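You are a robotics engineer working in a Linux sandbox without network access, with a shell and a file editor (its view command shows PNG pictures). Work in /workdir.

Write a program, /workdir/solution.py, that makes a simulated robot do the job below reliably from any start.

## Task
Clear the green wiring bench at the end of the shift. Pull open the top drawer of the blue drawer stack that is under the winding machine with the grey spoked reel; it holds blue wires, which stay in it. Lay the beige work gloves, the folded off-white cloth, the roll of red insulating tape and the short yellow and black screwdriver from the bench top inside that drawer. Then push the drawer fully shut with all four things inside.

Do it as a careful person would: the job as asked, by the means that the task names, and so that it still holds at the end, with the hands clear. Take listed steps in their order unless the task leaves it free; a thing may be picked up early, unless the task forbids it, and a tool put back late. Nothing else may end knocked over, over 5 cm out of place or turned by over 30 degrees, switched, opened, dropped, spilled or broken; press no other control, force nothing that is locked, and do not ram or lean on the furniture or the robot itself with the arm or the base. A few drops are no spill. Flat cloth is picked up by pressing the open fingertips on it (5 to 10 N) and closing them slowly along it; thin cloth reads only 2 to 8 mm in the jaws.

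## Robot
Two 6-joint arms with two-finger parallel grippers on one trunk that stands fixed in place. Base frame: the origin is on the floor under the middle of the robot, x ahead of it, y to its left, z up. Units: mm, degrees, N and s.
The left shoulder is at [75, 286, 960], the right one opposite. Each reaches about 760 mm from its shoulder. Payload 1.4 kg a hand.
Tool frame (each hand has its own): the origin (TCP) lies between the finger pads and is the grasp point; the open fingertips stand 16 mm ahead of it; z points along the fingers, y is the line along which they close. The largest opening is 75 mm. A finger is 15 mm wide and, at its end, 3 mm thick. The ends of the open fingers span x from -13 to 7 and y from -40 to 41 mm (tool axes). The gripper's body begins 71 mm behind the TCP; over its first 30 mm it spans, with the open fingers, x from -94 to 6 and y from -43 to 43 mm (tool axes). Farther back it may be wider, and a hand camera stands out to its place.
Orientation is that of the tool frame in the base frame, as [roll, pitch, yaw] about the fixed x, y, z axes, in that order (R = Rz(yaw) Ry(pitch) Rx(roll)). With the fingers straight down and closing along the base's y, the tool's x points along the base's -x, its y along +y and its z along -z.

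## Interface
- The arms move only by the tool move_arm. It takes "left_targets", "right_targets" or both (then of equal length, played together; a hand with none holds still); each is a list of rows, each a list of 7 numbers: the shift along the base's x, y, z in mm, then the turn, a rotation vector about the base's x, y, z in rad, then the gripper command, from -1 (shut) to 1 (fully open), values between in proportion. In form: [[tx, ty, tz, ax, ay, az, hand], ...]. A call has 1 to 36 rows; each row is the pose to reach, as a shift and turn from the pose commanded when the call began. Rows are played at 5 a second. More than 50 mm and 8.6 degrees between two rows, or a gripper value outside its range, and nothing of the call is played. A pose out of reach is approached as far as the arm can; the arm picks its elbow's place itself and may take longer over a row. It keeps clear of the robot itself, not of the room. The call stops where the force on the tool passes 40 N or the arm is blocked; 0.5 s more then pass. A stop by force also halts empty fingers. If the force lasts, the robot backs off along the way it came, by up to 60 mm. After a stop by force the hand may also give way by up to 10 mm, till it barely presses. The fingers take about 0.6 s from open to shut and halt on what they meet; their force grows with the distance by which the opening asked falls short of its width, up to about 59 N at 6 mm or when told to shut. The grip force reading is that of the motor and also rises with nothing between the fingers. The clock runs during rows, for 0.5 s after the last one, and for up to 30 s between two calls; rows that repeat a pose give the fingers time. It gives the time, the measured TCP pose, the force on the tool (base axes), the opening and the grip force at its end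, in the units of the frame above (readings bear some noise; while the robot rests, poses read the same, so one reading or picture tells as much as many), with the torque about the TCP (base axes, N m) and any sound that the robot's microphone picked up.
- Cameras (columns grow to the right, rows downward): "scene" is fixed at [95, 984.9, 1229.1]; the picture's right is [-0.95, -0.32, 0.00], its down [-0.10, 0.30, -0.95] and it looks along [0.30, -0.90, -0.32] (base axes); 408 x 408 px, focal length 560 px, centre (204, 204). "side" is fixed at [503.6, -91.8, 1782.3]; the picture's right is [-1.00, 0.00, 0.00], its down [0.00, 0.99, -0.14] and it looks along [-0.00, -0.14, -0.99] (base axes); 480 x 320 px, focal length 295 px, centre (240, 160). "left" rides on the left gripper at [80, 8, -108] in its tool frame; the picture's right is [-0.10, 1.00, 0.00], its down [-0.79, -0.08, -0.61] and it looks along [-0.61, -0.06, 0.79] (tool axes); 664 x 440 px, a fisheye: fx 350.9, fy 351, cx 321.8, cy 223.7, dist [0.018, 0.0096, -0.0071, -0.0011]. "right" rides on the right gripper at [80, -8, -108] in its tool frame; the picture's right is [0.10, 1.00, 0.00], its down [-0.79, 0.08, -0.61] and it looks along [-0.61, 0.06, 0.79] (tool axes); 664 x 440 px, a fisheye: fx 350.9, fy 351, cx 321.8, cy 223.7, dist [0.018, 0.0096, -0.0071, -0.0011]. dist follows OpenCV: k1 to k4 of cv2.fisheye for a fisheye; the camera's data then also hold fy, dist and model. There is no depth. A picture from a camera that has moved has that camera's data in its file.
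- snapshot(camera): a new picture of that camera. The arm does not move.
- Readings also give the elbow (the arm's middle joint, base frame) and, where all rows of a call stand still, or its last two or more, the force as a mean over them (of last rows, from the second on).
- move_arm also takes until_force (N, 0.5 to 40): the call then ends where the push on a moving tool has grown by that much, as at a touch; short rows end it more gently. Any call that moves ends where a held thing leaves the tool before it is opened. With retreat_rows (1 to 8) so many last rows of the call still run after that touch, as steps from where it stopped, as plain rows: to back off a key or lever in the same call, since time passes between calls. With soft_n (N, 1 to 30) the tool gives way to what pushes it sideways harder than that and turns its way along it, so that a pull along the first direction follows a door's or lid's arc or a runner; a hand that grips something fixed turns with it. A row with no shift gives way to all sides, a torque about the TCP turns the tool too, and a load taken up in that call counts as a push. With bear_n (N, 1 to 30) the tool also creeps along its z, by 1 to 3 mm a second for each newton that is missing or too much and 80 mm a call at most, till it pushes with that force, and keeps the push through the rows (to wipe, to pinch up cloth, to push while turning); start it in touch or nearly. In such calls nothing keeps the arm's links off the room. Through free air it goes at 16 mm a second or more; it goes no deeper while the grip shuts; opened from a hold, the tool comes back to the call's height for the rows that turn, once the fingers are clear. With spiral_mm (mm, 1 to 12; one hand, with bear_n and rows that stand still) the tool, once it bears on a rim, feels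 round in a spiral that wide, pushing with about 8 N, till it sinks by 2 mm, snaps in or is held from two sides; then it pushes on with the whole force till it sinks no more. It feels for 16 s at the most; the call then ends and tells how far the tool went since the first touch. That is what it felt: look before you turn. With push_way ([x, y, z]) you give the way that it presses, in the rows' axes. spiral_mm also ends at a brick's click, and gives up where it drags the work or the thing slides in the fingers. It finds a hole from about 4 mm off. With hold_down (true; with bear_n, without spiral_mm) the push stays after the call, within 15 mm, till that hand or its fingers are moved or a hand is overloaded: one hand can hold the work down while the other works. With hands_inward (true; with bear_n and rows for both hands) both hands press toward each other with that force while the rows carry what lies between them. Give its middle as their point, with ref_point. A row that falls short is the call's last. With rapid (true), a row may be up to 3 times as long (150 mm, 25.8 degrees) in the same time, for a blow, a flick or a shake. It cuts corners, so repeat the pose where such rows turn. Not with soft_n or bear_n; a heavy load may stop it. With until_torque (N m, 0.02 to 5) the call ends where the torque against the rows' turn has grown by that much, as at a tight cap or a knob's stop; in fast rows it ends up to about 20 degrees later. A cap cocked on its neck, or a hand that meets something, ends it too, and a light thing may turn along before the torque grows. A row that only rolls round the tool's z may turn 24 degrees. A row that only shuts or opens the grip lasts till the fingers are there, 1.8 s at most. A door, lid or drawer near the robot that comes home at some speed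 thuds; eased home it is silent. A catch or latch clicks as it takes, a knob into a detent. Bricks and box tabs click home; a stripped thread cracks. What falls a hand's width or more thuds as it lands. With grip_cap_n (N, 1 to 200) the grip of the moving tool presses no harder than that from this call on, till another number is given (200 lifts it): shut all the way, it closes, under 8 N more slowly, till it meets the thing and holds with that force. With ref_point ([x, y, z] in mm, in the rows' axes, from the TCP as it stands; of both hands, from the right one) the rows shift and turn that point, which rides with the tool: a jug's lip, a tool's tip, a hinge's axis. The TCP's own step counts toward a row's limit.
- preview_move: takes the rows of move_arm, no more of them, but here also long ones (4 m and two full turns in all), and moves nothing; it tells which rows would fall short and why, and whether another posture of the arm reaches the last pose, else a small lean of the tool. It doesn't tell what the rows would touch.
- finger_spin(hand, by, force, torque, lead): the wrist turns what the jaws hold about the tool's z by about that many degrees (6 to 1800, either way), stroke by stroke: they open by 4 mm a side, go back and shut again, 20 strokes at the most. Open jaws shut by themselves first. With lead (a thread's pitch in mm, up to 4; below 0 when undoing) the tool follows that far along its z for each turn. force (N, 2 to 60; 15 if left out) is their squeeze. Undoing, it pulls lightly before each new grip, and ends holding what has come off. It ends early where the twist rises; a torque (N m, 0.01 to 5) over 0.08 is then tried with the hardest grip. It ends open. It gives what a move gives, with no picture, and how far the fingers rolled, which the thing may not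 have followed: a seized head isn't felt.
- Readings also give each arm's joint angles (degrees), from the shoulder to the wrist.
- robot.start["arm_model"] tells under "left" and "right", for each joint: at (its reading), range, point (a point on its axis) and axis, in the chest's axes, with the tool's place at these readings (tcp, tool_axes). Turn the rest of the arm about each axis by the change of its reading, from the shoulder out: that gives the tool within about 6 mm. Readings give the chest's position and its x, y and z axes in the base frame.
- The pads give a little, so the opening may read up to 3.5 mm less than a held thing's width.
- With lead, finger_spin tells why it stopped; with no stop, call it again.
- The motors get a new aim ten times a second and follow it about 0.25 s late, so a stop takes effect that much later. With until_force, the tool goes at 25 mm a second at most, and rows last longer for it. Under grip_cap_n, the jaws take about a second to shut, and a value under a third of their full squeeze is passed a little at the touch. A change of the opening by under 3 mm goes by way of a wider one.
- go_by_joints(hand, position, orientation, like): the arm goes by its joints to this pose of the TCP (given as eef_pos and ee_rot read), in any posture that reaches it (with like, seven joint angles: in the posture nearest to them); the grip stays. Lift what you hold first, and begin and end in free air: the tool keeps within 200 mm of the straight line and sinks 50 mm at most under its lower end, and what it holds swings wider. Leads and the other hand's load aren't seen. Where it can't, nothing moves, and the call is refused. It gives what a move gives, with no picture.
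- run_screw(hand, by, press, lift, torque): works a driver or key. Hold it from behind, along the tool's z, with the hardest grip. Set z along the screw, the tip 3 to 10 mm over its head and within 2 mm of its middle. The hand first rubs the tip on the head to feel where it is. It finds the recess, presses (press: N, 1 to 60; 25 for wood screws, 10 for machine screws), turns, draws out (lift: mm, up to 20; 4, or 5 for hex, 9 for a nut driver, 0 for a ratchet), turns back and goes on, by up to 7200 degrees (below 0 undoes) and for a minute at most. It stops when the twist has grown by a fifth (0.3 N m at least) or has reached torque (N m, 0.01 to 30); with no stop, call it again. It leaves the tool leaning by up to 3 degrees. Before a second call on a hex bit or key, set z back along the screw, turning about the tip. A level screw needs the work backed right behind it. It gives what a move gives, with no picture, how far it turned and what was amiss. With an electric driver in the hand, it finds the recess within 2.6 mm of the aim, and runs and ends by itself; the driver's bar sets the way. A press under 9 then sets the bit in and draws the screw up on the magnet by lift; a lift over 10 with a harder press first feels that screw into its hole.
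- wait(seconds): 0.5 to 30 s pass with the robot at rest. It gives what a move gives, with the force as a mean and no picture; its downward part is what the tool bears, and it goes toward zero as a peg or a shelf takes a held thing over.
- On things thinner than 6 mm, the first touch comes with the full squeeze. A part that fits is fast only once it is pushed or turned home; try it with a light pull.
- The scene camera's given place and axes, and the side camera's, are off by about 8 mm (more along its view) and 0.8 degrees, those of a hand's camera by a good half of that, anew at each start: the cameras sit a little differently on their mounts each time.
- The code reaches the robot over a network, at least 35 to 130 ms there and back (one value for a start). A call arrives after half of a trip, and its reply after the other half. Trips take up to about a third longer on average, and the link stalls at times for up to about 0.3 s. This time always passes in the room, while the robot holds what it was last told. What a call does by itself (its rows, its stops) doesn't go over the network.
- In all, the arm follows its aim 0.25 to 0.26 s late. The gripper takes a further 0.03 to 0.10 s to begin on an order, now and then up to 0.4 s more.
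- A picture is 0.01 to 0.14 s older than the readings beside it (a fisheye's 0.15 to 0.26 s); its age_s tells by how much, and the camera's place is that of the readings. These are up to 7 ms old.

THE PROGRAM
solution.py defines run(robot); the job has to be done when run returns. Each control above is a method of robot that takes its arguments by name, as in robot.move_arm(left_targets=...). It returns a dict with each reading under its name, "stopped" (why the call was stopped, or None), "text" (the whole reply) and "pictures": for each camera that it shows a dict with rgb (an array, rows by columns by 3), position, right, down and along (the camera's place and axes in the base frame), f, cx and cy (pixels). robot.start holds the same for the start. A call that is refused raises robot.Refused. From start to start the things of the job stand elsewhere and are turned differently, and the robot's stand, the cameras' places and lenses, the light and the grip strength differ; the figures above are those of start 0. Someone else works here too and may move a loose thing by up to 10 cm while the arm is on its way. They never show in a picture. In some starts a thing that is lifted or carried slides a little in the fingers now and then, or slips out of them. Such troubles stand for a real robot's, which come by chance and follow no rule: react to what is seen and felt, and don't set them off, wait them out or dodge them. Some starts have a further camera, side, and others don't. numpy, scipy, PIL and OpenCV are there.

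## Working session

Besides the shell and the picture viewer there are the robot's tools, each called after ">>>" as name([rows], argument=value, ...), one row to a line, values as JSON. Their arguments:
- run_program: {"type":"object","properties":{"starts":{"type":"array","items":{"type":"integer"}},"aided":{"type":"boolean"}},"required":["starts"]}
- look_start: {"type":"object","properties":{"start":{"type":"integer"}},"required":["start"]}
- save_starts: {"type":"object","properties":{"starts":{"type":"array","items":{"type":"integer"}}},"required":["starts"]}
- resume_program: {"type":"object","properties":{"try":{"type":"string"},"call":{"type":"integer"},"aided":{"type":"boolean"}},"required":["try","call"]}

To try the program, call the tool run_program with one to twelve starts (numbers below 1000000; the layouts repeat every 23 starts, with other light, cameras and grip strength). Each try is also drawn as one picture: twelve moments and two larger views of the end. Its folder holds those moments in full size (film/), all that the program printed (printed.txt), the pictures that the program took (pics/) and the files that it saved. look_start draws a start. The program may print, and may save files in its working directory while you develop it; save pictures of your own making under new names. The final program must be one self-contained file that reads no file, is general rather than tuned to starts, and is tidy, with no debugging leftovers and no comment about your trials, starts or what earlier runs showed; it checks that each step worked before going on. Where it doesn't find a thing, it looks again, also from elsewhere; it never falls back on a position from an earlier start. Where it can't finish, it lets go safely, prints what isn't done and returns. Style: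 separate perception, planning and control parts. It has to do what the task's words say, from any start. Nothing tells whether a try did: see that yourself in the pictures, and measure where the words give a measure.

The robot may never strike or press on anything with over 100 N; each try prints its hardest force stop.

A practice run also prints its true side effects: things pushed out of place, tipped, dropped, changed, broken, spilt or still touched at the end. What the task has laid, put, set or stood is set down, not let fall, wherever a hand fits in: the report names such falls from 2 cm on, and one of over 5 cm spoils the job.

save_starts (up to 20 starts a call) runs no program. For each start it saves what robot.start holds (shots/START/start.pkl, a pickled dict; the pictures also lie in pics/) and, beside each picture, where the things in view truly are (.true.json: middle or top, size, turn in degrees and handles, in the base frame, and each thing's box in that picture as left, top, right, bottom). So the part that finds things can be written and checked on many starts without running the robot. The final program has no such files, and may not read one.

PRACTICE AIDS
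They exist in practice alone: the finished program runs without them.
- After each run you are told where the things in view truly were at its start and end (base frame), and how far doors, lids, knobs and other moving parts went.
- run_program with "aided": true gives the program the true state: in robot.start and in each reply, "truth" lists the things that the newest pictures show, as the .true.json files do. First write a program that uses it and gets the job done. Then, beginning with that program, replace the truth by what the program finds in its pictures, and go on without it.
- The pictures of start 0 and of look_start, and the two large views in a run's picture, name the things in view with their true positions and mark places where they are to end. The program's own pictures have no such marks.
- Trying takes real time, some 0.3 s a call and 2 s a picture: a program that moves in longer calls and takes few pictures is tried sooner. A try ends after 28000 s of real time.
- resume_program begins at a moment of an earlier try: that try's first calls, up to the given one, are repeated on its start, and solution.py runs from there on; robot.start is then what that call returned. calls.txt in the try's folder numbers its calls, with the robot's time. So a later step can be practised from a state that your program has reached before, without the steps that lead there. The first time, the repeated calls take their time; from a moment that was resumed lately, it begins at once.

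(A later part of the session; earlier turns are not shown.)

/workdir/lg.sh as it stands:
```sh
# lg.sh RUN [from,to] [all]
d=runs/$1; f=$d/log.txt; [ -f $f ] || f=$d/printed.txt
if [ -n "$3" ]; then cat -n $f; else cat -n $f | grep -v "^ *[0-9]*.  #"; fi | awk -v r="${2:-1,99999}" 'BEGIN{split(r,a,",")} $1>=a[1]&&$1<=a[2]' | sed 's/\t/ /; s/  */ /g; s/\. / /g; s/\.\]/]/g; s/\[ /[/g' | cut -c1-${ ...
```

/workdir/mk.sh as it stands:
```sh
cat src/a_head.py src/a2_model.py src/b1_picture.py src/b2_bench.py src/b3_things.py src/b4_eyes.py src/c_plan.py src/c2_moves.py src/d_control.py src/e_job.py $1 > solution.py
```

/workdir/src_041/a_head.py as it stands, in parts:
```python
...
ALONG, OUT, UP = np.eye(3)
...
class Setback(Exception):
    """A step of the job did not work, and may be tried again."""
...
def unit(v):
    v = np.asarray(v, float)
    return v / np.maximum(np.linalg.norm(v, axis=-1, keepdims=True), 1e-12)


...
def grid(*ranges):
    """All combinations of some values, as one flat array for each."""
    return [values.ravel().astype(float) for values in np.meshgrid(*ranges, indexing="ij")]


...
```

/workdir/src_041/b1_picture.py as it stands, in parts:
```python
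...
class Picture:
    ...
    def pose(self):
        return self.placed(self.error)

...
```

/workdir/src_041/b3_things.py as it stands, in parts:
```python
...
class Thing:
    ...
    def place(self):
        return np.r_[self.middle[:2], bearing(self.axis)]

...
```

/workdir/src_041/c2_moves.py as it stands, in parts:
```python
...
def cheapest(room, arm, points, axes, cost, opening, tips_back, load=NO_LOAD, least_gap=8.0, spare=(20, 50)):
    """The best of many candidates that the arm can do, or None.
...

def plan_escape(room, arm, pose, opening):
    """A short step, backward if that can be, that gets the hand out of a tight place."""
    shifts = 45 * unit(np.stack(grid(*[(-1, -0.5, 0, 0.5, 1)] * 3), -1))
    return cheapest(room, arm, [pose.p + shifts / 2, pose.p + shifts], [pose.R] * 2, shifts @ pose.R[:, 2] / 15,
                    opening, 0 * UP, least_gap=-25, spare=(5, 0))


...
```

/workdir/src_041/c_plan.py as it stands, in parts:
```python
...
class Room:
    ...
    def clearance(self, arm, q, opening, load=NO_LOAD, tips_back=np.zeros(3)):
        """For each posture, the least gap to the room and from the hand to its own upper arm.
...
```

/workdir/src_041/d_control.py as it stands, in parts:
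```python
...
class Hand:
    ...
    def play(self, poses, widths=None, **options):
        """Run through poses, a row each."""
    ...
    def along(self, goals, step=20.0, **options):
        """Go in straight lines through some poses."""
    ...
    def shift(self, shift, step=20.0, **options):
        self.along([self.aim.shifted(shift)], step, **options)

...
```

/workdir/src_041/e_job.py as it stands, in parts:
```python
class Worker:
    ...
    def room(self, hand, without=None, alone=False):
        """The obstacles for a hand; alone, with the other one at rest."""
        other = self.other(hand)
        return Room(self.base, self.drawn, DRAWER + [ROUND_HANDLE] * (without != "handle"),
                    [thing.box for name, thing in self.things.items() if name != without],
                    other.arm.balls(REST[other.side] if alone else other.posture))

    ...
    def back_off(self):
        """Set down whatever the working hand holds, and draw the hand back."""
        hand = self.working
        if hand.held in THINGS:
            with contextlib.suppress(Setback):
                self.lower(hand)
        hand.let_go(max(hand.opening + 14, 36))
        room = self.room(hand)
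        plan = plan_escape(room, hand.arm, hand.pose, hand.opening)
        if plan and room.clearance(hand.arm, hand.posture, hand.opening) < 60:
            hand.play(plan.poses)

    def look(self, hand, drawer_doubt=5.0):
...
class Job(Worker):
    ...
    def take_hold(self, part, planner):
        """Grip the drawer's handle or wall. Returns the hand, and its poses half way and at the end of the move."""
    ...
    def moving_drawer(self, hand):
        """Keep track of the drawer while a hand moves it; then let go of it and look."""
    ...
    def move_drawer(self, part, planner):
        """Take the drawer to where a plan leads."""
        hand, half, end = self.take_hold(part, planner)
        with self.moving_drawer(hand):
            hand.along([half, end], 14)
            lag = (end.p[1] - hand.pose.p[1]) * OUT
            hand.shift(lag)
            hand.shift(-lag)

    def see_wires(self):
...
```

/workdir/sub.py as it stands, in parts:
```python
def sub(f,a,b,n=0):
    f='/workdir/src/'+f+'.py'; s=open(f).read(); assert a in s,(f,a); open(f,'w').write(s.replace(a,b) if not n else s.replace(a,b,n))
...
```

```bash
cd /workdir && python - <<'EOF'
from sub import *
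sub('e_job','''            lag = (end.p[1] - hand.pose.p[1]) * OUT
            hand.shift(lag)
            hand.shift(-lag)
''','''            lag = np.clip(end.p[1] - hand.pose.p[1], -25, 25) * OUT
            with contextlib.suppress(Setback):      # the robot's body may be in the way of making it up
                hand.shift(lag)
            hand.shift(-lag)
''')
sub('e_job','''        room = self.room(hand)
        plan = plan_escape(room, hand.arm, hand.pose, hand.opening)
        if plan and room.clearance(hand.arm, hand.posture, hand.opening) < 60:
            hand.play(plan.poses)
''','''        room, barred = self.room(hand), []
        for _ in range(4):
            plan = plan_escape(room, hand.arm, hand.pose, hand.opening, barred)
            if not plan or room.clearance(hand.arm, hand.posture, hand.opening) > 60:
                break
            barred.append(unit(plan.poses[-1].p - hand.pose.p))
            with contextlib.suppress(Setback):
                hand.play(plan.poses)
                break
''')
sub('c2_moves','''def plan_escape(room, arm, pose, opening):
    """A short step, backward if that can be, that gets the hand out of a tight place."""
    shifts = 45 * unit(np.stack(grid(*[(-1, -0.5, 0, 0.5, 1)] * 3), -1))
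    return cheapest(room, arm, [pose.p + shifts / 2, pose.p + shifts], [pose.R] * 2, shifts @ pose.R[:, 2] / 15,
                    opening, 0 * UP, least_gap=-25, spare=(5, 0))
''','''def plan_escape(room, arm, pose, opening, barred):
    """A short step that gets the hand out of a tight place: backward if that can be, but not in a barred way."""
    ways = unit(np.stack(grid(*[(-1, -0.5, 0, 0.5, 1)] * 3), -1))
    cost = 3 * ways @ pose.R[:, 2] + sum(100 * np.maximum(ways @ way - 0.85, 0) for way in barred)
    return cheapest(room, arm, [pose.p + 22 * ways, pose.p + 45 * ways], [pose.R] * 2, cost, opening, 0 * UP,
                    least_gap=-25, spare=(5, 0))
''')
EOF
cat src/x_dev.py > /tmp/x_inj.py && cat >> /tmp/x_inj.py <<'EOF'
_md=Job.move_drawer; INJ=[1]
def md(self,part,planner):
    if not INJ[0]: return _md(self,part,planner)
    INJ[0]=0
    hand, half, end = self.take_hold(part, planner)
    with self.moving_drawer(hand):
        hand.along([half, end], 14)
        print('lag',end.p[1] - hand.pose.p[1])
        hand.shift(60*OUT)
        raise Setback('injected')
Job.move_drawer=md
_sb=Job.search_bench
def sb(*a,**k): raise KeyError('enough')
Job.search_bench=sb
EOF
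sh mk.sh /tmp/x_inj.py; grep -n "def unit" -A3 src/a_head.py
```

```text
38:def unit(v):
39-    v = np.asarray(v, float)
40-    return v / np.maximum(np.linalg.norm(v, axis=-1, keepdims=True), 1e-12)
41-
```

>>> run_program(starts=[268], aided=true)

```text
start 268: the program ran to its end; ended at 94 s after 29 calls; force stops 0; side effects: wire bench drawer is still touched; picture: runs/045_start268/film.png
truly, at the start (base frame, mm): blue wire drawer middle [745.0, 190.0, 641.0], slid to 0.0 (shut 0.0, open 400.0); work gloves middle [604.0, -67.0, 813.0], turned 90.0 degrees; wiping cloth middle [830.0, -230.0, 803.0], its own corners [[896.0, -296.0, 801.0], [897.0, -290.0, 803.0], [893.0, -290.0, 804.0], [889.0, -294.0, 806.0]], 27% lying open; insulating tape middle [642.0, 267.0, 809.0], turned -34.0 degrees; stubby screwdriver middle [655.0, -292.0, 816.0], turned -128.0 degrees
truly, at the end (base frame, mm): blue wire drawer middle [457.0, 190.0, 641.0], slid to 288.4 (shut 0.0, open 400.0); work gloves middle [604.0, -67.0, 813.0], turned 90.0 degrees; blue wire drawer top [502.0, 190.0, 605.0], turned -90.0 degrees; wiping cloth middle [830.0, -230.0, 803.0], its own corners [[896.0, -296.0, 801.0], [897.0, -290.0, 803.0], [893.0, -290.0, 804.0], [889.0, -294.0, 806.0]], 27% lying open; insulating tape middle [642.0, 267.0, 809.0], turned -34.0 degrees; stubby screwdriver middle [655.0, -292.0, 816.0], turned -128.0 degrees; motor wire middle [355.0, 270.0, 608.0], turned -92.0 degrees; motor wire middle [388.0, 273.0, 608.0], turned -92.0 degrees; motor wire middle [416.0, 273.0, 608.0], turned -91.0 degrees; motor wire middle [448.0, 270.0, 608.0], turned -87.0 degrees
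truly, parts that move: blue wire drawer slides from 0 (shut) to 400 (open) mm: 0 at the start, 0 to 288.4 on the way, 288.4 at the end; lead coiler zero button slides from 0 (shut) to 4 (open) mm: -0 at the start, -0 to -0 on the way, -0 at the end; gland drawer slides from 0 (shut) to 400 (open) mm: 0 at the start, 0 to 0 on the way, 0 at the end; bearing heater power switch turns from 0 (shut) to 90 (open) degrees: 0 at the start, 0 to 0 on the way, 0 at the end; solder drawer slides from 0 (shut) to 400 (open) mm: 0 at the start, 0 to 0 on the way, 0 at the end
! #17 47s l n2 d=[-18.4 -18.2  36.2] p=[-12.9 307.9 703. ] F=[-2.9 -3.9 -2.7] o=36.0 g=2  left hand out of reach, approached as far as the arm can:row 1 (row 1: the arm would meet the robot's body; short by 
! #18 48s l n2 d=[31.8 -0.2 31.2] p=[-12.9 307.9 703. ] F=[-1.9 -3.7 -3.6] o=36.0 g=1  left hand out of reach, approached as far as the arm can:row 1 (row 1: the arm would meet the robot's body; short by 
there is no free way for the left arm
! #20 62s l n2 d=[  2.2 -13.4  38.9] p=[-10.7 314.7 702.3] F=[-1.5 -3.3 -3.3] o=50.2 g=1  left hand out of reach, approached as far as the arm can:row 1 (row 1: the arm would meet the robot's body; short by 
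! #21 63s l n2 d=[ 29.9 -15.4  29.4] p=[-10.7 314.7 702.3] F=[-0.6 -2.7 -1.3] o=50.2 g=1  left hand out of reach, approached as far as the arm can:row 1 (row 1: the arm would meet the robot's body; short by 
! #22 64s l n2 d=[-29.9 -14.8  29.5] p=[-10.7 314.7 702.3] F=[-2.3 -2.6 -2.6] o=50.2 g=1  left hand out of reach, approached as far as the arm can:row 1 (row 1: the arm would meet the robot's body; short by 
! #23 65s l n2 d=[ 0.2  0.1 44.1] p=[-10.7 314.7 702.3] F=[-2.5 -3.  -2.9] o=50.2 g=1  left hand out of reach, approached as far as the arm can:row 1 (row 1: the arm would meet the robot's body; short by 
there is no free way for the left arm
! #25 78s l n2 d=[ 22.3 -11.7  36.3] p=[ -6.7 321.6 702.5] F=[ 0.  -1.7 -2.8] o=64.3 g=1  left hand out of reach, approached as far as the arm can:row 1 (row 1: the arm would meet the robot's body; short by 
! #26 79s l n2 d=[-18.4 -18.2  36.2] p=[ -6.7 321.6 702.5] F=[-1.  -2.4 -2.9] o=64.3 g=1  left hand out of reach, approached as far as the arm can:row 1 (row 1: the arm would meet the robot's body; short by 
there is no free way for the left arm
! #29 94s l n2 d=[ 3.2  4.8 -0.3] p=[ -3.3 326.5 702.2] F=[-0.9 -0.9 -1.2] o=74.9 g=0  left hand out of reach, approached as far as the arm can:row 1 (row 1: the arm would meet the robot's body; short by 
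Not done: the drawer is not open, and nothing is laid in it
clock 94.4 calls 29
```

```bash
cd /workdir && sh mk.sh; d=$(ls -d runs/*_start268 | tail -1); sh lg.sh ${d#runs/} 8,62 all 210
```

```text
 8 look 0 #4 l at [4 40 736] fits [511 179] d [0.9 -1.9 0.5] [4.3 -0.8 -1.6] sum [0.9 -1.9 0.5] [4.3 -0.8 -1.6] drawn 0.0 0.0
 9 #5 26s l n1 d=[-3.7 3.2 -2.5] p=[-3.2 44 734.5] F=[-0.3 -0.9 2 ] o=55.9 g=0 
 10 look 1 #6 l at [2 43 733] fits [536 171] d [-0.1 0 -0.1] [1.2 -0.3 0.1] sum [0.8 -1.9 0.4] [5.5 -1.1 -1.7] drawn 0.0 0.0
 11 #7 30s l n5 d=[-2.5 -25.8 -20 ] p=[-7.7 20.7 714.7] F=[0.2 2.4 2.8] o=55.9 g=0 
 12 #8 31s l n1 d=[2 -2.5 -0.2] p=[-4.9 18.9 714 ] F=[-0.1 2.3 1.3] o=55.9 g=0 
 13 #9 32s l n3 d=[-0.1 -17.5 -13.4] p=[-5.2 -0.9 702.4] F=[0.8 2.8 4.5] o=55.9 g=0 
 14 #10 33s l n1 d=[-0.7 1.5 -1.3] p=[-5.6 -0.6 701.7] F=[-0 0.9 1.4] o=55.9 g=0 
 15 #11 36s l n5 d=[0 0 0] p=[-6.3 -0.6 701.1] F=[0.2 1.1 1.8] o=11.8 g=31 
 16 grip handle 11.8
 17 #12 41s l n22 d=[1.1 301.9 -3.5] p=[-11.3 265.6 699.8] F=[2.2 -5.8 1.7] o=11.8 g=31 
 18 lag 36.72842946205907
 19 ! #13 42s l n4 d=[0.6 60.6 -0.1] p=[-11.3 294.6 699.8] F=[0.3 -7.7 5.7] o=11.5 g=31 left hand out of reach, approached as far as the arm can:row 2 (row 2: the arm would meet the robot's body; short by 
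 20 the left arm was stopped: it cannot go that way
 21 #14 44s l n3 d=[0 0 0] p=[-12.9 305.7 697 ] F=[1.2 -4.8 2.4] o=36.0 g=2 
 22 ! #15 45s l n2 d=[-1.4 11.3 41.3] p=[-13.6 307.3 698.6] F=[2.2 -5.2 -1.6] o=36.0 g=2 left hand out of reach, approached as far as the arm can:row 1 (row 1: the arm would meet the robot's body; short by 
 23 ! #16 46s l n2 d=[18.3 -18.6 36.1] p=[-12.9 307.9 703 ] F=[-2 -4.9 -3.5] o=36.0 g=2 left hand out of reach, approached as far as the arm can:row 1 (row 1: the arm would meet the robot's body; short by 
 24 ! #17 47s l n2 d=[-18.4 -18.2 36.2] p=[-12.9 307.9 703 ] F=[-2.9 -3.9 -2.7] o=36.0 g=2 left hand out of reach, approached as far as the arm can:row 1 (row 1: the arm would meet the robot's body; short by 
 25 ! #18 48s l n2 d=[31.8 -0.2 31.2] p=[-12.9 307.9 703 ] F=[-1.9 -3.7 -3.6] o=36.0 g=1 left hand out of reach, approached as far as the arm can:row 1 (row 1: the arm would meet the robot's body; short by 
 26 -- open_drawer #18
 27 -- search_drawer wires #18
 28 there is no free way for the left arm
 29 #19 61s l n3 d=[0 0 0] p=[-10.7 314.7 702.3] F=[-1.6 -2.6 -2.9] o=50.2 g=1 
 30 ! #20 62s l n2 d=[2.2 -13.4 38.9] p=[-10.7 314.7 702.3] F=[-1.5 -3.3 -3.3] o=50.2 g=1 left hand out of reach, approached as far as the arm can:row 1 (row 1: the arm would meet the robot's body; short by 
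 31 ! #21 63s l n2 d=[29.9 -15.4 29.4] p=[-10.7 314.7 702.3] F=[-0.6 -2.7 -1.3] o=50.2 g=1 left hand out of reach, approached as far as the arm can:row 1 (row 1: the arm would meet the robot's body; short by 
 32 ! #22 64s l n2 d=[-29.9 -14.8 29.5] p=[-10.7 314.7 702.3] F=[-2.3 -2.6 -2.6] o=50.2 g=1 left hand out of reach, approached as far as the arm can:row 1 (row 1: the arm would meet the robot's body; short by 
 33 ! #23 65s l n2 d=[0.2 0.1 44.1] p=[-10.7 314.7 702.3] F=[-2.5 -3 -2.9] o=50.2 g=1 left hand out of reach, approached as far as the arm can:row 1 (row 1: the arm would meet the robot's body; short by 
 34 -- open_drawer #23
 35 -- search_drawer wires #23
 36 there is no free way for the left arm
 37 #24 78s l n3 d=[0 0 0] p=[-6.7 321.6 702.5] F=[-0.6 -2 -1.9] o=64.3 g=2 
 38 ! #25 78s l n2 d=[22.3 -11.7 36.3] p=[-6.7 321.6 702.5] F=[0 -1.7 -2.8] o=64.3 g=1 left hand out of reach, approached as far as the arm can:row 1 (row 1: the arm would meet the robot's body; short by 
 39 ! #26 79s l n2 d=[-18.4 -18.2 36.2] p=[-6.7 321.6 702.5] F=[-1 -2.4 -2.9] o=64.3 g=1 left hand out of reach, approached as far as the arm can:row 1 (row 1: the arm would meet the robot's body; short by 
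 40 #27 81s l n2 d=[0 0 0] p=[-6.7 321.6 702.5] F=[-0.7 -1.8 -1.9] o=64.3 g=1 
 41 -- open_drawer #27
 42 -- search_drawer wires #27
 43 there is no free way for the left arm
 44 #28 94s l n3 d=[0 0 0] p=[-3.5 326.4 702.2] F=[-0.3 -1.8 -1.7] o=74.9 g=0 
 45 ! #29 94s l n2 d=[3.2 4.8 -0.3] p=[-3.3 326.5 702.2] F=[-0.9 -0.9 -1.2] o=74.9 g=0 left hand out of reach, approached as far as the arm can:row 1 (row 1: the arm would meet the robot's body; short by 
 46 Not done: the drawer is not open, and nothing is laid in it
 47 clock 94.4 calls 29
```

```bash
cd /workdir && ls && cat mk.sh && wc -l src/* && diff -r src_041 src
```

```text
cam.py
dv.py
e1.py
e2.py
e3.py
e4.py
e5.py
e6.py
e7.py
f.sed
fake.py
fake_old.py
final_033.py.txt
final_037.py.txt
final_041.py.txt
kin.py
lg.sh
mk.sh
mont.py
ov.py
pics
pr.sh
runs
shots
sm.sh
solution.py
src
src_013
src_015
src_016
src_020
src_021
src_022
src_033
src_037
src_041
src_old1
src_old2
src_old3
start0
sub.py
t1.py
t10.py
t11.py
t12.py
t13.py
t14.py
t15.py
t16.py
t17.py
t18.py
t19.py
t2.py
t20.py
t21.py
t22.py
t23.py
t24.py
t25.py
t26.py
t27.py
t28.py
t29.py
t3.py
t30.py
t31.py
t32.py
t33.py
t34.py
t35.py
t36.py
t37.py
t38.py
t39.py
t4.py
t40.py
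t41.py
t42.py
t43.py
t44.py
t45.py
t46.py
t47.py
t48.py
t49.py
t5.py
t50.py
t51.py
t52.py
t53.py
t54.py
t55.py
t56.py
t57.py
t58.py
t59.py
t6.py
t60.py
t7.py
t8.py
t9.py
tab.py
v
vw.py
cat src/a_head.py src/a2_model.py src/b1_picture.py src/b2_bench.py src/b3_things.py src/b4_eyes.py src/c_plan.py src/c2_moves.py src/d_control.py src/e_job.py $1 > solution.py
    68 src/a2_model.py
   151 src/a_head.py
   242 src/b1_picture.py
    83 src/b2_bench.py
   233 src/b3_things.py
    42 src/b4_eyes.py
   333 src/c2_moves.py
   209 src/c_plan.py
   166 src/d_control.py
   485 src/e_job.py
   104 src/x_dev.py
    23 src/x_path.py
    16 src/y_reopen.py
  2155 total
diff -r src_041/c2_moves.py src/c2_moves.py
71,75c71,76
< def plan_escape(room, arm, pose, opening):
<     """A short step, backward if that can be, that gets the hand out of a tight place."""
<     shifts = 45 * unit(np.stack(grid(*[(-1, -0.5, 0, 0.5, 1)] * 3), -1))
<     return cheapest(room, arm, [pose.p + shifts / 2, pose.p + shifts], [pose.R] * 2, shifts @ pose.R[:, 2] / 15,
<                     opening, 0 * UP, least_gap=-25, spare=(5, 0))
---
> def plan_escape(room, arm, pose, opening, barred):
>     """A short step that gets the hand out of a tight place: backward if that can be, but not in a barred way."""
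>     ways = unit(np.stack(grid(*[(-1, -0.5, 0, 0.5, 1)] * 3), -1))
>     cost = 3 * ways @ pose.R[:, 2] + sum(100 * np.maximum(ways @ way - 0.85, 0) for way in barred)
>     return cheapest(room, arm, [pose.p + 22 * ways, pose.p + 45 * ways], [pose.R] * 2, cost, opening, 0 * UP,
>                     least_gap=-25, spare=(5, 0))
diff -r src_041/e_job.py src/e_job.py
80,83c80,88
<         room = self.room(hand)
<         plan = plan_escape(room, hand.arm, hand.pose, hand.opening)
<         if plan and room.clearance(hand.arm, hand.posture, hand.opening) < 60:
<             hand.play(plan.poses)
---
>         room, barred = self.room(hand), []
>         for _ in range(4):
>             plan = plan_escape(room, hand.arm, hand.pose, hand.opening, barred)
>             if not plan or room.clearance(hand.arm, hand.posture, hand.opening) > 60:
>                 break
>             barred.append(unit(plan.poses[-1].p - hand.pose.p))
>             with contextlib.suppress(Setback):
>                 hand.play(plan.poses)
>                 break
229,230c234,236
<             lag = (end.p[1] - hand.pose.p[1]) * OUT
<             hand.shift(lag)
---
>             lag = np.clip(end.p[1] - hand.pose.p[1], -25, 25) * OUT
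>             with contextlib.suppress(Setback):      # the robot's body may be in the way of making it up
>                 hand.shift(lag)
```

```bash
cd /workdir && cat src/e_job.py
```

```text
class Worker:
    """Both arms and the cameras, with what is known of the bench: how to go about and to look."""

    def __init__(self, robot):
        self.robot, self.eyes = robot, Eyes(robot)
        self.drawn = 0.0        # how far the drawer is out
        self.things = {}        # on the bench, as last seen
        self.laid = {}          # boxes round what lies in the drawer
        self.base, readings = self.find_base()
        self.hands = [Hand(robot, side, self.base, readings) for side in SIDES]
        self.working = self.hands[0]

    def find_base(self):
        """Where the robot stands. If that does not show, the hands are raised and turned for other views."""
        readings, shots = self.robot.start, self.robot.start["pictures"]
        for _ in range(3):
            base = self.eyes.find_base(shots, readings)
            if base:
                return base, readings
            rows = [[0, 0, 10 * i, 0, 0, 0.1 * i, 1] for i in range(1, 5)]
            readings = self.robot.move_arm(left_targets=rows, right_targets=rows)
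            shots = {name: self.eyes.shoot(name) for name in shots}
        raise Failure("the bench and its drawers were not found")

    def other(self, hand):
        return self.hands[hand is self.hands[0]]

    def room(self, hand, without=None, alone=False):
        """The obstacles for a hand; alone, with the other one at rest."""
        other = self.other(hand)
        return Room(self.base, self.drawn, DRAWER + [ROUND_HANDLE] * (without != "handle"),
                    [thing.box for name, thing in self.things.items() if name != without],
                    other.arm.balls(REST[other.side] if alone else other.posture))

    def choose(self, planner, without=None, hands=None):
        """The hand with the best plan and its key poses, or two Nones. The other hand goes to rest."""
        plans = [(hand, planner(self.room(hand, without, alone=True), hand)) for hand in hands or self.hands]
        plans = [(hand, plan) for hand, plan in plans if plan]
        if not plans:
            return None, None
        hand, plan = min(plans, key=lambda pair: pair[1].cost + 0.5 * (pair[0] is not self.working))
        self.rest(self.other(hand))
        self.working = hand
        return hand, plan.poses

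    def rest(self, hand):
        if travel(hand.posture, REST[hand.side]) > 60:
            self.working = hand
            self.go(hand, hand.arm.pose(REST[hand.side]))

    def go(self, hand, *poses):
        """Go through free air by way of some poses."""
        room, route = self.room(hand), [hand.posture]
        for pose in poses:
            leg = find_route(room, hand.arm, route[-1], hand.arm.posture(pose), hand.opening, hand.load)
            if leg is None:
                raise Setback(f"there is no free way for the {hand.side} arm")
            route += leg[1:]
        hand.follow(route)

    def lower(self, hand):
        """Bring what a hand holds down on to the bench, if it is over that, or else into the drawer."""
        ahead = GLOVES_SPAN * hand.pose.R[:, 2] * (hand.held == "gloves")
        x, y, _ = hand.pose.p + ahead / 2
        ground = TOP if y < EDGE - 30 else FLOOR
        if ground == FLOOR:
            hand.shift((np.clip(x, -120, 120) - x) * ALONG)
            hand.shift((box_middle(open_floor(self.drawn))[1] / 2 - y) * OUT)
        height = hand.pose.p[2] - ground
        free = height + ahead[2] - (HANG if hand.held == "cloth" else 40)
        hand.shift(hand.press(-UP, max(free, 7), height, give=8) * UP)

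    def back_off(self):
        """Set down whatever the working hand holds, and draw the hand back."""
        hand = self.working
        if hand.held in THINGS:
            with contextlib.suppress(Setback):
                self.lower(hand)
        hand.let_go(max(hand.opening + 14, 36))
        room, barred = self.room(hand), []
        for _ in range(4):
            plan = plan_escape(room, hand.arm, hand.pose, hand.opening, barred)
            if not plan or room.clearance(hand.arm, hand.posture, hand.opening) > 60:
                break
            barred.append(unit(plan.poses[-1].p - hand.pose.p))
            with contextlib.suppress(Setback):
                hand.play(plan.poses)
                break

    def look(self, hand, drawer_doubt=5.0):
        """Take a picture with a hand's camera, and mend by it the hand's pose and how far the drawer is out."""
        picture = self.eyes.hand_picture(hand.side, self.eyes.shoot(hand.side), hand.pose, hand.opening, hand.spread)
        move, fits = align([picture], borders_of(bench_bodies(self.drawn)), bench_solids(self.drawn),
                           (0, drawer_doubt * (self.drawn > 0), 0))
        if fits.sum() < 20:
            picture.error = np.zeros(6)
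        else:
            hand.mend(picture.error, learn=fits.sum() > 130 and not hand.held)
            self.drawn += move[1] * (fits[1] > 60)      # a mere corner of its front would mislead
        return picture

    def sight(self, picture, names):
        """Note where a picture shows some things on the bench. Returns the names of those that it shows."""
        found = []
        for name in names:
            solids = bench_solids(self.drawn)
            solids += [thing.box for other, thing in self.things.items() if other == "gloves" != name]
            thing = find_thing(picture, name, solids)
            if not thing and name in self.things:
                thing = track_thing(picture, self.things[name], solids)
            if thing:
                self.things[name] = thing
                found.append(name)
        return found

    def view(self, area, height, used=None, hands=None, near=None):
        """A picture of a level area, taken away from the used places; its own is added to them."""
        used = [] if used is None else used
        hand, poses = self.choose(lambda room, hand: plan_view(
            room, hand.arm, area, height, hand.posture if near is None else near, used), hands=hands)
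        if not hand:
            raise Setback("no hand can get a view")
        used.append(poses[0].p)
        self.go(hand, poses[0])
        hand.set_width(FULL_OPENING)
        return self.look(hand)

    def search_bench(self, *names, rounds=2):
        """Look for things where they last were and then all over the bench. Returns whether all were found."""
        areas = [box_round(self.things.pop(name).middle[None], 130) for name in names if name in self.things]
        used = []
        for area in areas + rounds * BENCH_AREAS:
            unseen = [name for name in THINGS if name not in self.laid and name not in self.things]
            self.sight(self.view(area, TOP, used), unseen)
            if all(name in self.things for name in names):
                return True
        return False

    def search_drawer(self, name, views):
        """A box round a thing in the drawer, or None if a number of views do not show it."""
        used = []
        for _ in range(views):
            picture = self.view(open_floor(self.drawn, 30), FLOOR, used)
            box = find_in_drawer(picture, name, RUNNERS if name == "wires" else self.drawn)
            if box:
                return box
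        return None


# =============================================================================
# The job
# =============================================================================

class Job(Worker):
    def __init__(self, robot):
        super().__init__(robot)
        self.taken = set()      # what has left the bench; if it gets lost, it may be anywhere
        self.wires_lead = None  # y of the wires' front in the shut drawer
        self.doubted = 0 * UP   # a place of the gloves that has been checked again from above

    def do(self):
        """Do the job. Returns what is not done."""
        if not self.attempt(self.open_drawer, 4):
            return ["the drawer is not open, and nothing is laid in it"]
        if self.drawn < WIDE:
            self.attempt(self.slide_drawer, 2, PULLS[0])
        self.attempt(lambda: self.search_bench(*THINGS, rounds=1), 2)
        for name in 2 * THINGS:     # one thing may be in the way of another
            if name not in self.laid:
                self.attempt(self.put_away, 8, name)
        missing = [f"not in the drawer: the {name}" for name in THINGS if name not in self.laid]
        if missing or not (self.attempt(self.shut_drawer, 1) or self.attempt(self.shut_again, 4)):
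            missing.append("the drawer is not shut")
        for hand in self.hands:
            self.attempt(self.rest, 2, hand)
        return missing

    def attempt(self, step, tries, *arguments):
        """Do a step, again after each setback. Returns whether it was done."""
        for _ in range(tries):
            try:
                step(*arguments)
                return True
            except Failure as failure:
                print(failure)
                return False
            except (Setback, self.robot.Refused) as setback:
                print(setback)
                with contextlib.suppress(Setback):
                    self.back_off()
        return False

    # ---- the drawer

    def take_hold(self, part, planner):
        """Grip the drawer's handle or wall. Returns the hand, and its poses half way and at the end of the move."""
        hand, poses = self.choose(lambda room, hand: planner(room, hand.arm), part)
        if not hand:
            raise Failure(f"the drawer's {part} is out of reach")
        planned = self.drawn
        clear, before, on, half, end, _ = poses
        self.go(hand, clear)
        hand.set_width(handle_opening(before) if part == "handle" else FULL_OPENING)
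        self.look(hand)
        hand.along([before.shifted((self.drawn - planned) * OUT)], 12)
        hand.settle(hand.aim, tries=1)
        self.look(hand)
        on = on.shifted((self.drawn - planned) * OUT)
        for goal in (on.backed(22), on):
            hand.along([goal], 8)
            hand.settle(goal)
        hand.grip(part, 30)
        return hand, half, end

    @contextlib.contextmanager
    def moving_drawer(self, hand):
        """Keep track of the drawer while a hand moves it; then let go of it and look."""
        lead = hand.pose.p[1] - self.drawn
        try:
            yield
        finally:
            self.drawn = max(hand.pose.p[1] - lead, AJAR)
        on = hand.pose
        hand.let_go(35)
        hand.settle(on, 4, 1)
        hand.along([on.backed(58)], 15)
        self.look(hand, 10)

    def move_drawer(self, part, planner):
        """Take the drawer to where a plan leads."""
        hand, half, end = self.take_hold(part, planner)
        with self.moving_drawer(hand):
            hand.along([half, end], 14)
            lag = np.clip(end.p[1] - hand.pose.p[1], -25, 25) * OUT
            with contextlib.suppress(Setback):      # the robot's body may be in the way of making it up
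                hand.shift(lag)
            hand.shift(-lag)

    def see_wires(self):
        """Note where the wires are. From then on they tell whether the drawer has gone along with the hand."""
        wires = self.search_drawer("wires", 3)
        if not wires:
            raise Setback("the blue wires do not show in the drawer")
        self.wires_lead = self.wires_lead or wires[3] - self.drawn
        if abs(wires[3] - self.wires_lead - self.drawn) > 20:
            self.drawn = wires[3] - self.wires_lead
        self.laid["wires"] = wires

    def open_drawer(self):
        if self.drawn < PULLS[-1] - 25:
            self.move_drawer("handle", plan_pull)
        self.see_wires()
        if self.drawn < PULLS[-1] - 25:
            raise Setback("the drawer is not open")

    def slide_drawer(self, goal):
        """Move the open drawer by its wall, where its handle is too close under the robot."""
        if abs(self.drawn - goal) > 25:
            self.move_drawer("wall", lambda room, arm: plan_slide(room, arm, goal))
        self.see_wires()
        if abs(self.drawn - goal) > 25:
            raise Setback("the drawer has not gone along with the hand")

    def shut_drawer(self):
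        """Push the drawer in, ease it home until it stands, and see that it is shut."""
        if not any(plan_drawer(self.room(hand, "handle", alone=True), hand.arm) for hand in self.hands):
            self.slide_drawer(PULLS[-1] - 20)
        hand, half, end = self.take_hold("handle", plan_drawer)
        with self.moving_drawer(hand):
            if self.drawn > 80:
                hand.along([half, end.shifted(30 * OUT)], 14)
            left = hand.aim.p[1] - end.p[1]
            pressed = hand.press(-OUT, min(left / 2, 10), left + 50, give=6.5, step=3)
            hand.shift(min(pressed, 5) * OUT)
        if not pressed or self.drawn > 4:
            self.drawn = max(self.drawn, AJAR)
            raise Setback("the drawer is not fully shut")
        self.drawn = 0.0

    def shut_again(self):
        """A hand may have jolted the drawer, so the wires have to tell anew where it is."""
        if self.drawn > 200:
            self.attempt(self.see_wires, 1)
        self.shut_drawer()

    # ---- the things

    def put_away(self, name):
        """Take a thing from the bench, lay it in the drawer, and see that it is there."""
        box = self.search_drawer(name, 1) if name in self.taken else None
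        self.taken.discard(name)
        if not box:
            if name not in self.things and not self.search_bench(name):
                self.taken.add(name)
                raise Failure(f"the {name} was not found")
            box = {"gloves": self.lay_gloves, "cloth": self.lay_cloth}.get(name, self.lay_small)(name)
            if not self.search_drawer(name, 3):
                raise Setback(f"the {name} does not show in the drawer")
        self.laid[name] = box

    def lifted(self, name):
        self.taken.add(name)
        return self.things.pop(name)

    def close_in(self, hand, name, width, far, over, on):
        """Come over a thing, following it as it is seen. Returns where the pose on it has got to."""
        planned = self.things[name]
        self.go(hand, far)
        hand.set_width(width, 3)
        for _ in range(2):
            if not self.sight(self.look(hand), [name]):
                self.search_bench(name)
                raise Setback(f"the {name} is not where it was")
            goal, below = (self.things[name].follow(planned, pose) for pose in (over, on))
            distance, angle = goal.gap(over)
            if distance > 30 or angle > 0.45 or not feasible(self.room(hand, name), hand.arm, below, hand.opening):
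                raise Setback(f"the {name} has moved")
            hand.along([goal])
            hand.settle(goal)
        return below

    def drag(self, name, planner):
        """Slide a thing over the bench with the shut fingers, and look where it has got to."""
        hand, poses = self.choose(planner, name)
        if not hand:
            raise Failure(f"the {name} is out of reach")
        far, over, on, end, _ = poses
        hand.press(-UP, HOVER - 14, HOVER + 45, self.close_in(hand, name, 0, far, over, on).p)
        hand.shift(end.p - on.p, 8)
        self.things[name] = self.things[name].shifted(end.p - on.p)
        hand.shift(60 * UP)
        self.search_bench(name)

    def reach(self, name, planner):
        """The hand and the key poses that take a thing from above; it is dragged nearer if need be."""
        for _ in range(4):
            if name not in self.things:
                raise Setback(f"the {name} is not where it was")
            thing = self.things[name]
            hand, poses = self.choose(lambda room, hand: planner(room, hand.arm, thing), name)
            if hand:
                return hand, poses
            self.drag(name, lambda room, hand: plan_fetch(room, hand.arm, name, thing))
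        raise Failure(f"the {name} is out of reach")

    def come_down(self, hand, name, poses):
        """Bring the open fingers down on the bench at a thing. Returns how far they are pressed."""
        on = self.close_in(hand, name, grasp_opening(self.things[name]), *poses)
        pressed = hand.press(-UP, HOVER - 14, HOVER + 45, on.p)
        if hand.pose.p[2] > on.p[2] + 11:
            raise Setback(f"the fingers did not get down at the {name}")
        return pressed

    def deliver(self, hand, step, *arguments):
        """Do a step with what is held; after a setback that leaves it in the fingers, lift it and try again."""
        for _ in range(3):
            try:
                return step(hand, *arguments)
            except Setback as setback:
                if not hand.held:
                    raise
                print(setback)
                hand.shift(max(TOP + 60 - hand.pose.p[2], 20) * UP, 10)
        return step(hand, *arguments)

    def carry(self, hand, goal):
        """Take what is held to a pose over the drawer, keeping over the bench or the drawer."""
        height = TOP + 40 - min(hand.load[:, 2] - hand.load[:, 3])
        corner = np.array([np.clip(hand.pose.p[0], -170, 170), EDGE - 30, height])
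        plan = plan_passage(self.room(hand), hand.arm, hand.posture, hand.arm.posture(goal), corner,
                            hand.opening, hand.load)
        self.go(hand, *(plan.poses if plan else []), goal)
        self.look(hand)
        hand.settle(goal, 4, 1)

    def lay_gloves(self, name):
        def planner(room, hand):
            return plan_gloves(room, hand.arm, self.things[name], self.laid["wires"])

        hand, poses = self.choose(planner, name)
        if hand:
            picture = self.view(self.things[name].box, TOP, hands=[hand], near=hand.arm.posture(poses[0]))
            if not self.sight(picture, [name]) and not self.search_bench(name):
                raise Failure("the gloves were not found")
        gloves = self.things[name]
        hand, poses = self.choose(planner, name)
        if not hand or overhang(gloves)[1] < EDGE + 12 * any(name in one.missed for one in self.hands):
            self.drag(name, lambda room, hand: plan_nudge(room, hand.arm, gloves, self.laid["wires"]))
            raise Setback("the gloves had to be drawn to where they can be gripped")
        before, on, lifted, along, out, low, standing, down, back, clear = poses
        self.go(hand, before)
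        hand.set_width(62)
        if not still_there(self.look(hand), gloves) and np.linalg.norm(gloves.middle - self.doubted) > 15:
            self.doubted = gloves.middle
            raise Setback("the gloves seem to have moved")
        hand.settle(before)
        distance = before.gap(on)[0]
        pressed = hand.press(unit(on.p - before.p), distance - 17, distance + 25, on.p, give=2.5, step=2.8)
        free = hand.pose.p[1] + 1.5 - 18 * on.R[2, 2]      # the lower finger closes up past the bench's edge
        hand.shift(pressed * OUT)
        hand.settle(Pose(np.array([on.p[0], free, on.p[2]]), on.R), tries=3)
        hand.grip(name, 200)
        self.lifted(name)
        hand.shift(25 * UP, 10)
        self.deliver(hand, Hand.along, [lifted, along], 12)
        self.deliver(hand, self.stand_gloves, out, low, standing)
        start, parts = hand.aim, np.linspace(0, 1, 15)[1:]
        hand.held = None        # they slide from the opening fingers as these go down
        hand.play([start.toward(down, part).shifted(12 * np.sin(np.pi * part) * OUT) for part in parts],
                  list(30 + 36 * parts))
        hand.along([back], 5)
        hand.along([clear])
        x = down.p[0] - on.p[0] + gloves.middle[0]
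        return x - 135, x + 130, down.p[1] - 125, down.p[1] + 15, FLOOR, FLOOR + 26

    @staticmethod
    def stand_gloves(hand, out, low, standing):
        """Lower the gloves past the bench's edge until their far side stands on the drawer's floor."""
        for poses in ([out], [low, standing.shifted(20 * UP)]):
            hand.along(poses, 14)
            hand.settle(poses[-1], 6, 1)
        hand.shift(-25 * UP, 7)
        if hand.pose.gap(standing)[0] > 22:
            raise Setback("the gloves did not get down into the drawer")

    def lay_cloth(self, name):
        hand, poses = self.reach(name, plan_pinch)
        self.come_down(hand, name, poses)
        hand.shift(-6 * UP, 5)
        hand.grip(name, 200, rows=12)
        hand.load = np.array([[0, 0, -30, 45.0], [0, 0, -80, 45]])
        self.lifted(name)
        hand.along([hand.aim.shifted(shift) for shift in (40 * UP, 110 * UP + 10 * OUT, 160 * UP + 50 * OUT)], 12)
        return self.deliver(hand, self.spread, poses[-1])

    def spread(self, hand, grip):
        """Lay the hanging cloth flat in the drawer. Returns a box round it."""
        plan = plan_spread(self.room(hand), hand.arm, grip, self.laid)
        if not plan:
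            raise Setback("there is no place for the cloth")
        high, touching, half, down = plan.poses
        self.carry(hand, high)
        hand.along([touching], 15)
        hand.along([half, down], 10)
        hand.let_go(40)
        forward = unit((down.p - touching.p) * [1, 1, 0])
        hand.along([hand.aim.shifted(40 * UP + 10 * forward), half.shifted(130 * UP)], 15)
        return box_round((touching.p + down.p)[None] / 2, 70)

    def lay_small(self, name):
        shunned = list(({"screwdriver": CORNER, **self.laid} if name == "tape" else self.laid).items())
        hand, poses = self.reach(name, lambda room, arm, thing: plan_transfer(room, arm, thing, shunned))
        hand.shift((self.come_down(hand, name, poses) + 2) * UP)
        hand.grip(name, SQUEEZES[name])
        hand.load = np.array([[0, 0, -5, 32.0]])
        thing, grip = self.lifted(name), hand.pose
        hand.shift(60 * UP, 12)
        return self.deliver(hand, self.set_down, thing, grip, shunned)

    def set_down(self, hand, thing, grip, shunned):
        """Set a small thing down in the drawer, away from what is shunned. Returns a box round it."""
        plan = plan_set_down(self.room(hand), hand.arm, thing, grip, shunned)
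        if not plan:
            raise Setback(f"there is no place for the {hand.held}")
        over, on = plan.poses
        box = box_round(on.out(grip.into(thing.outline + 15 * UP)), -4)
        self.carry(hand, over)
        shunned.append(("bump", box))       # in case it has to be tried elsewhere
        depth, way = over.gap(on)[0], unit(on.p - over.p)
        pressed = hand.press(way, depth - 65, depth + 30, give=8)
        if hand.pose.p[2] > on.p[2] + 15 + 15 * sum(name == "bump" for name, _ in shunned):
            raise Setback(f"the {hand.held} did not get down to the drawer's floor")
        hand.shift(-0.7 * pressed * way)
        hand.let_go(hand.opening + 16)
        hand.shift(-40 * way, 8)
        hand.along([over])
        return box


def run(robot):
    try:
        missing = Job(robot).do()
    except Failure as failure:
        missing = [str(failure)]
    print("Not done: " + "; ".join(missing) if missing else "The bench is cleared and the drawer is shut.")
```

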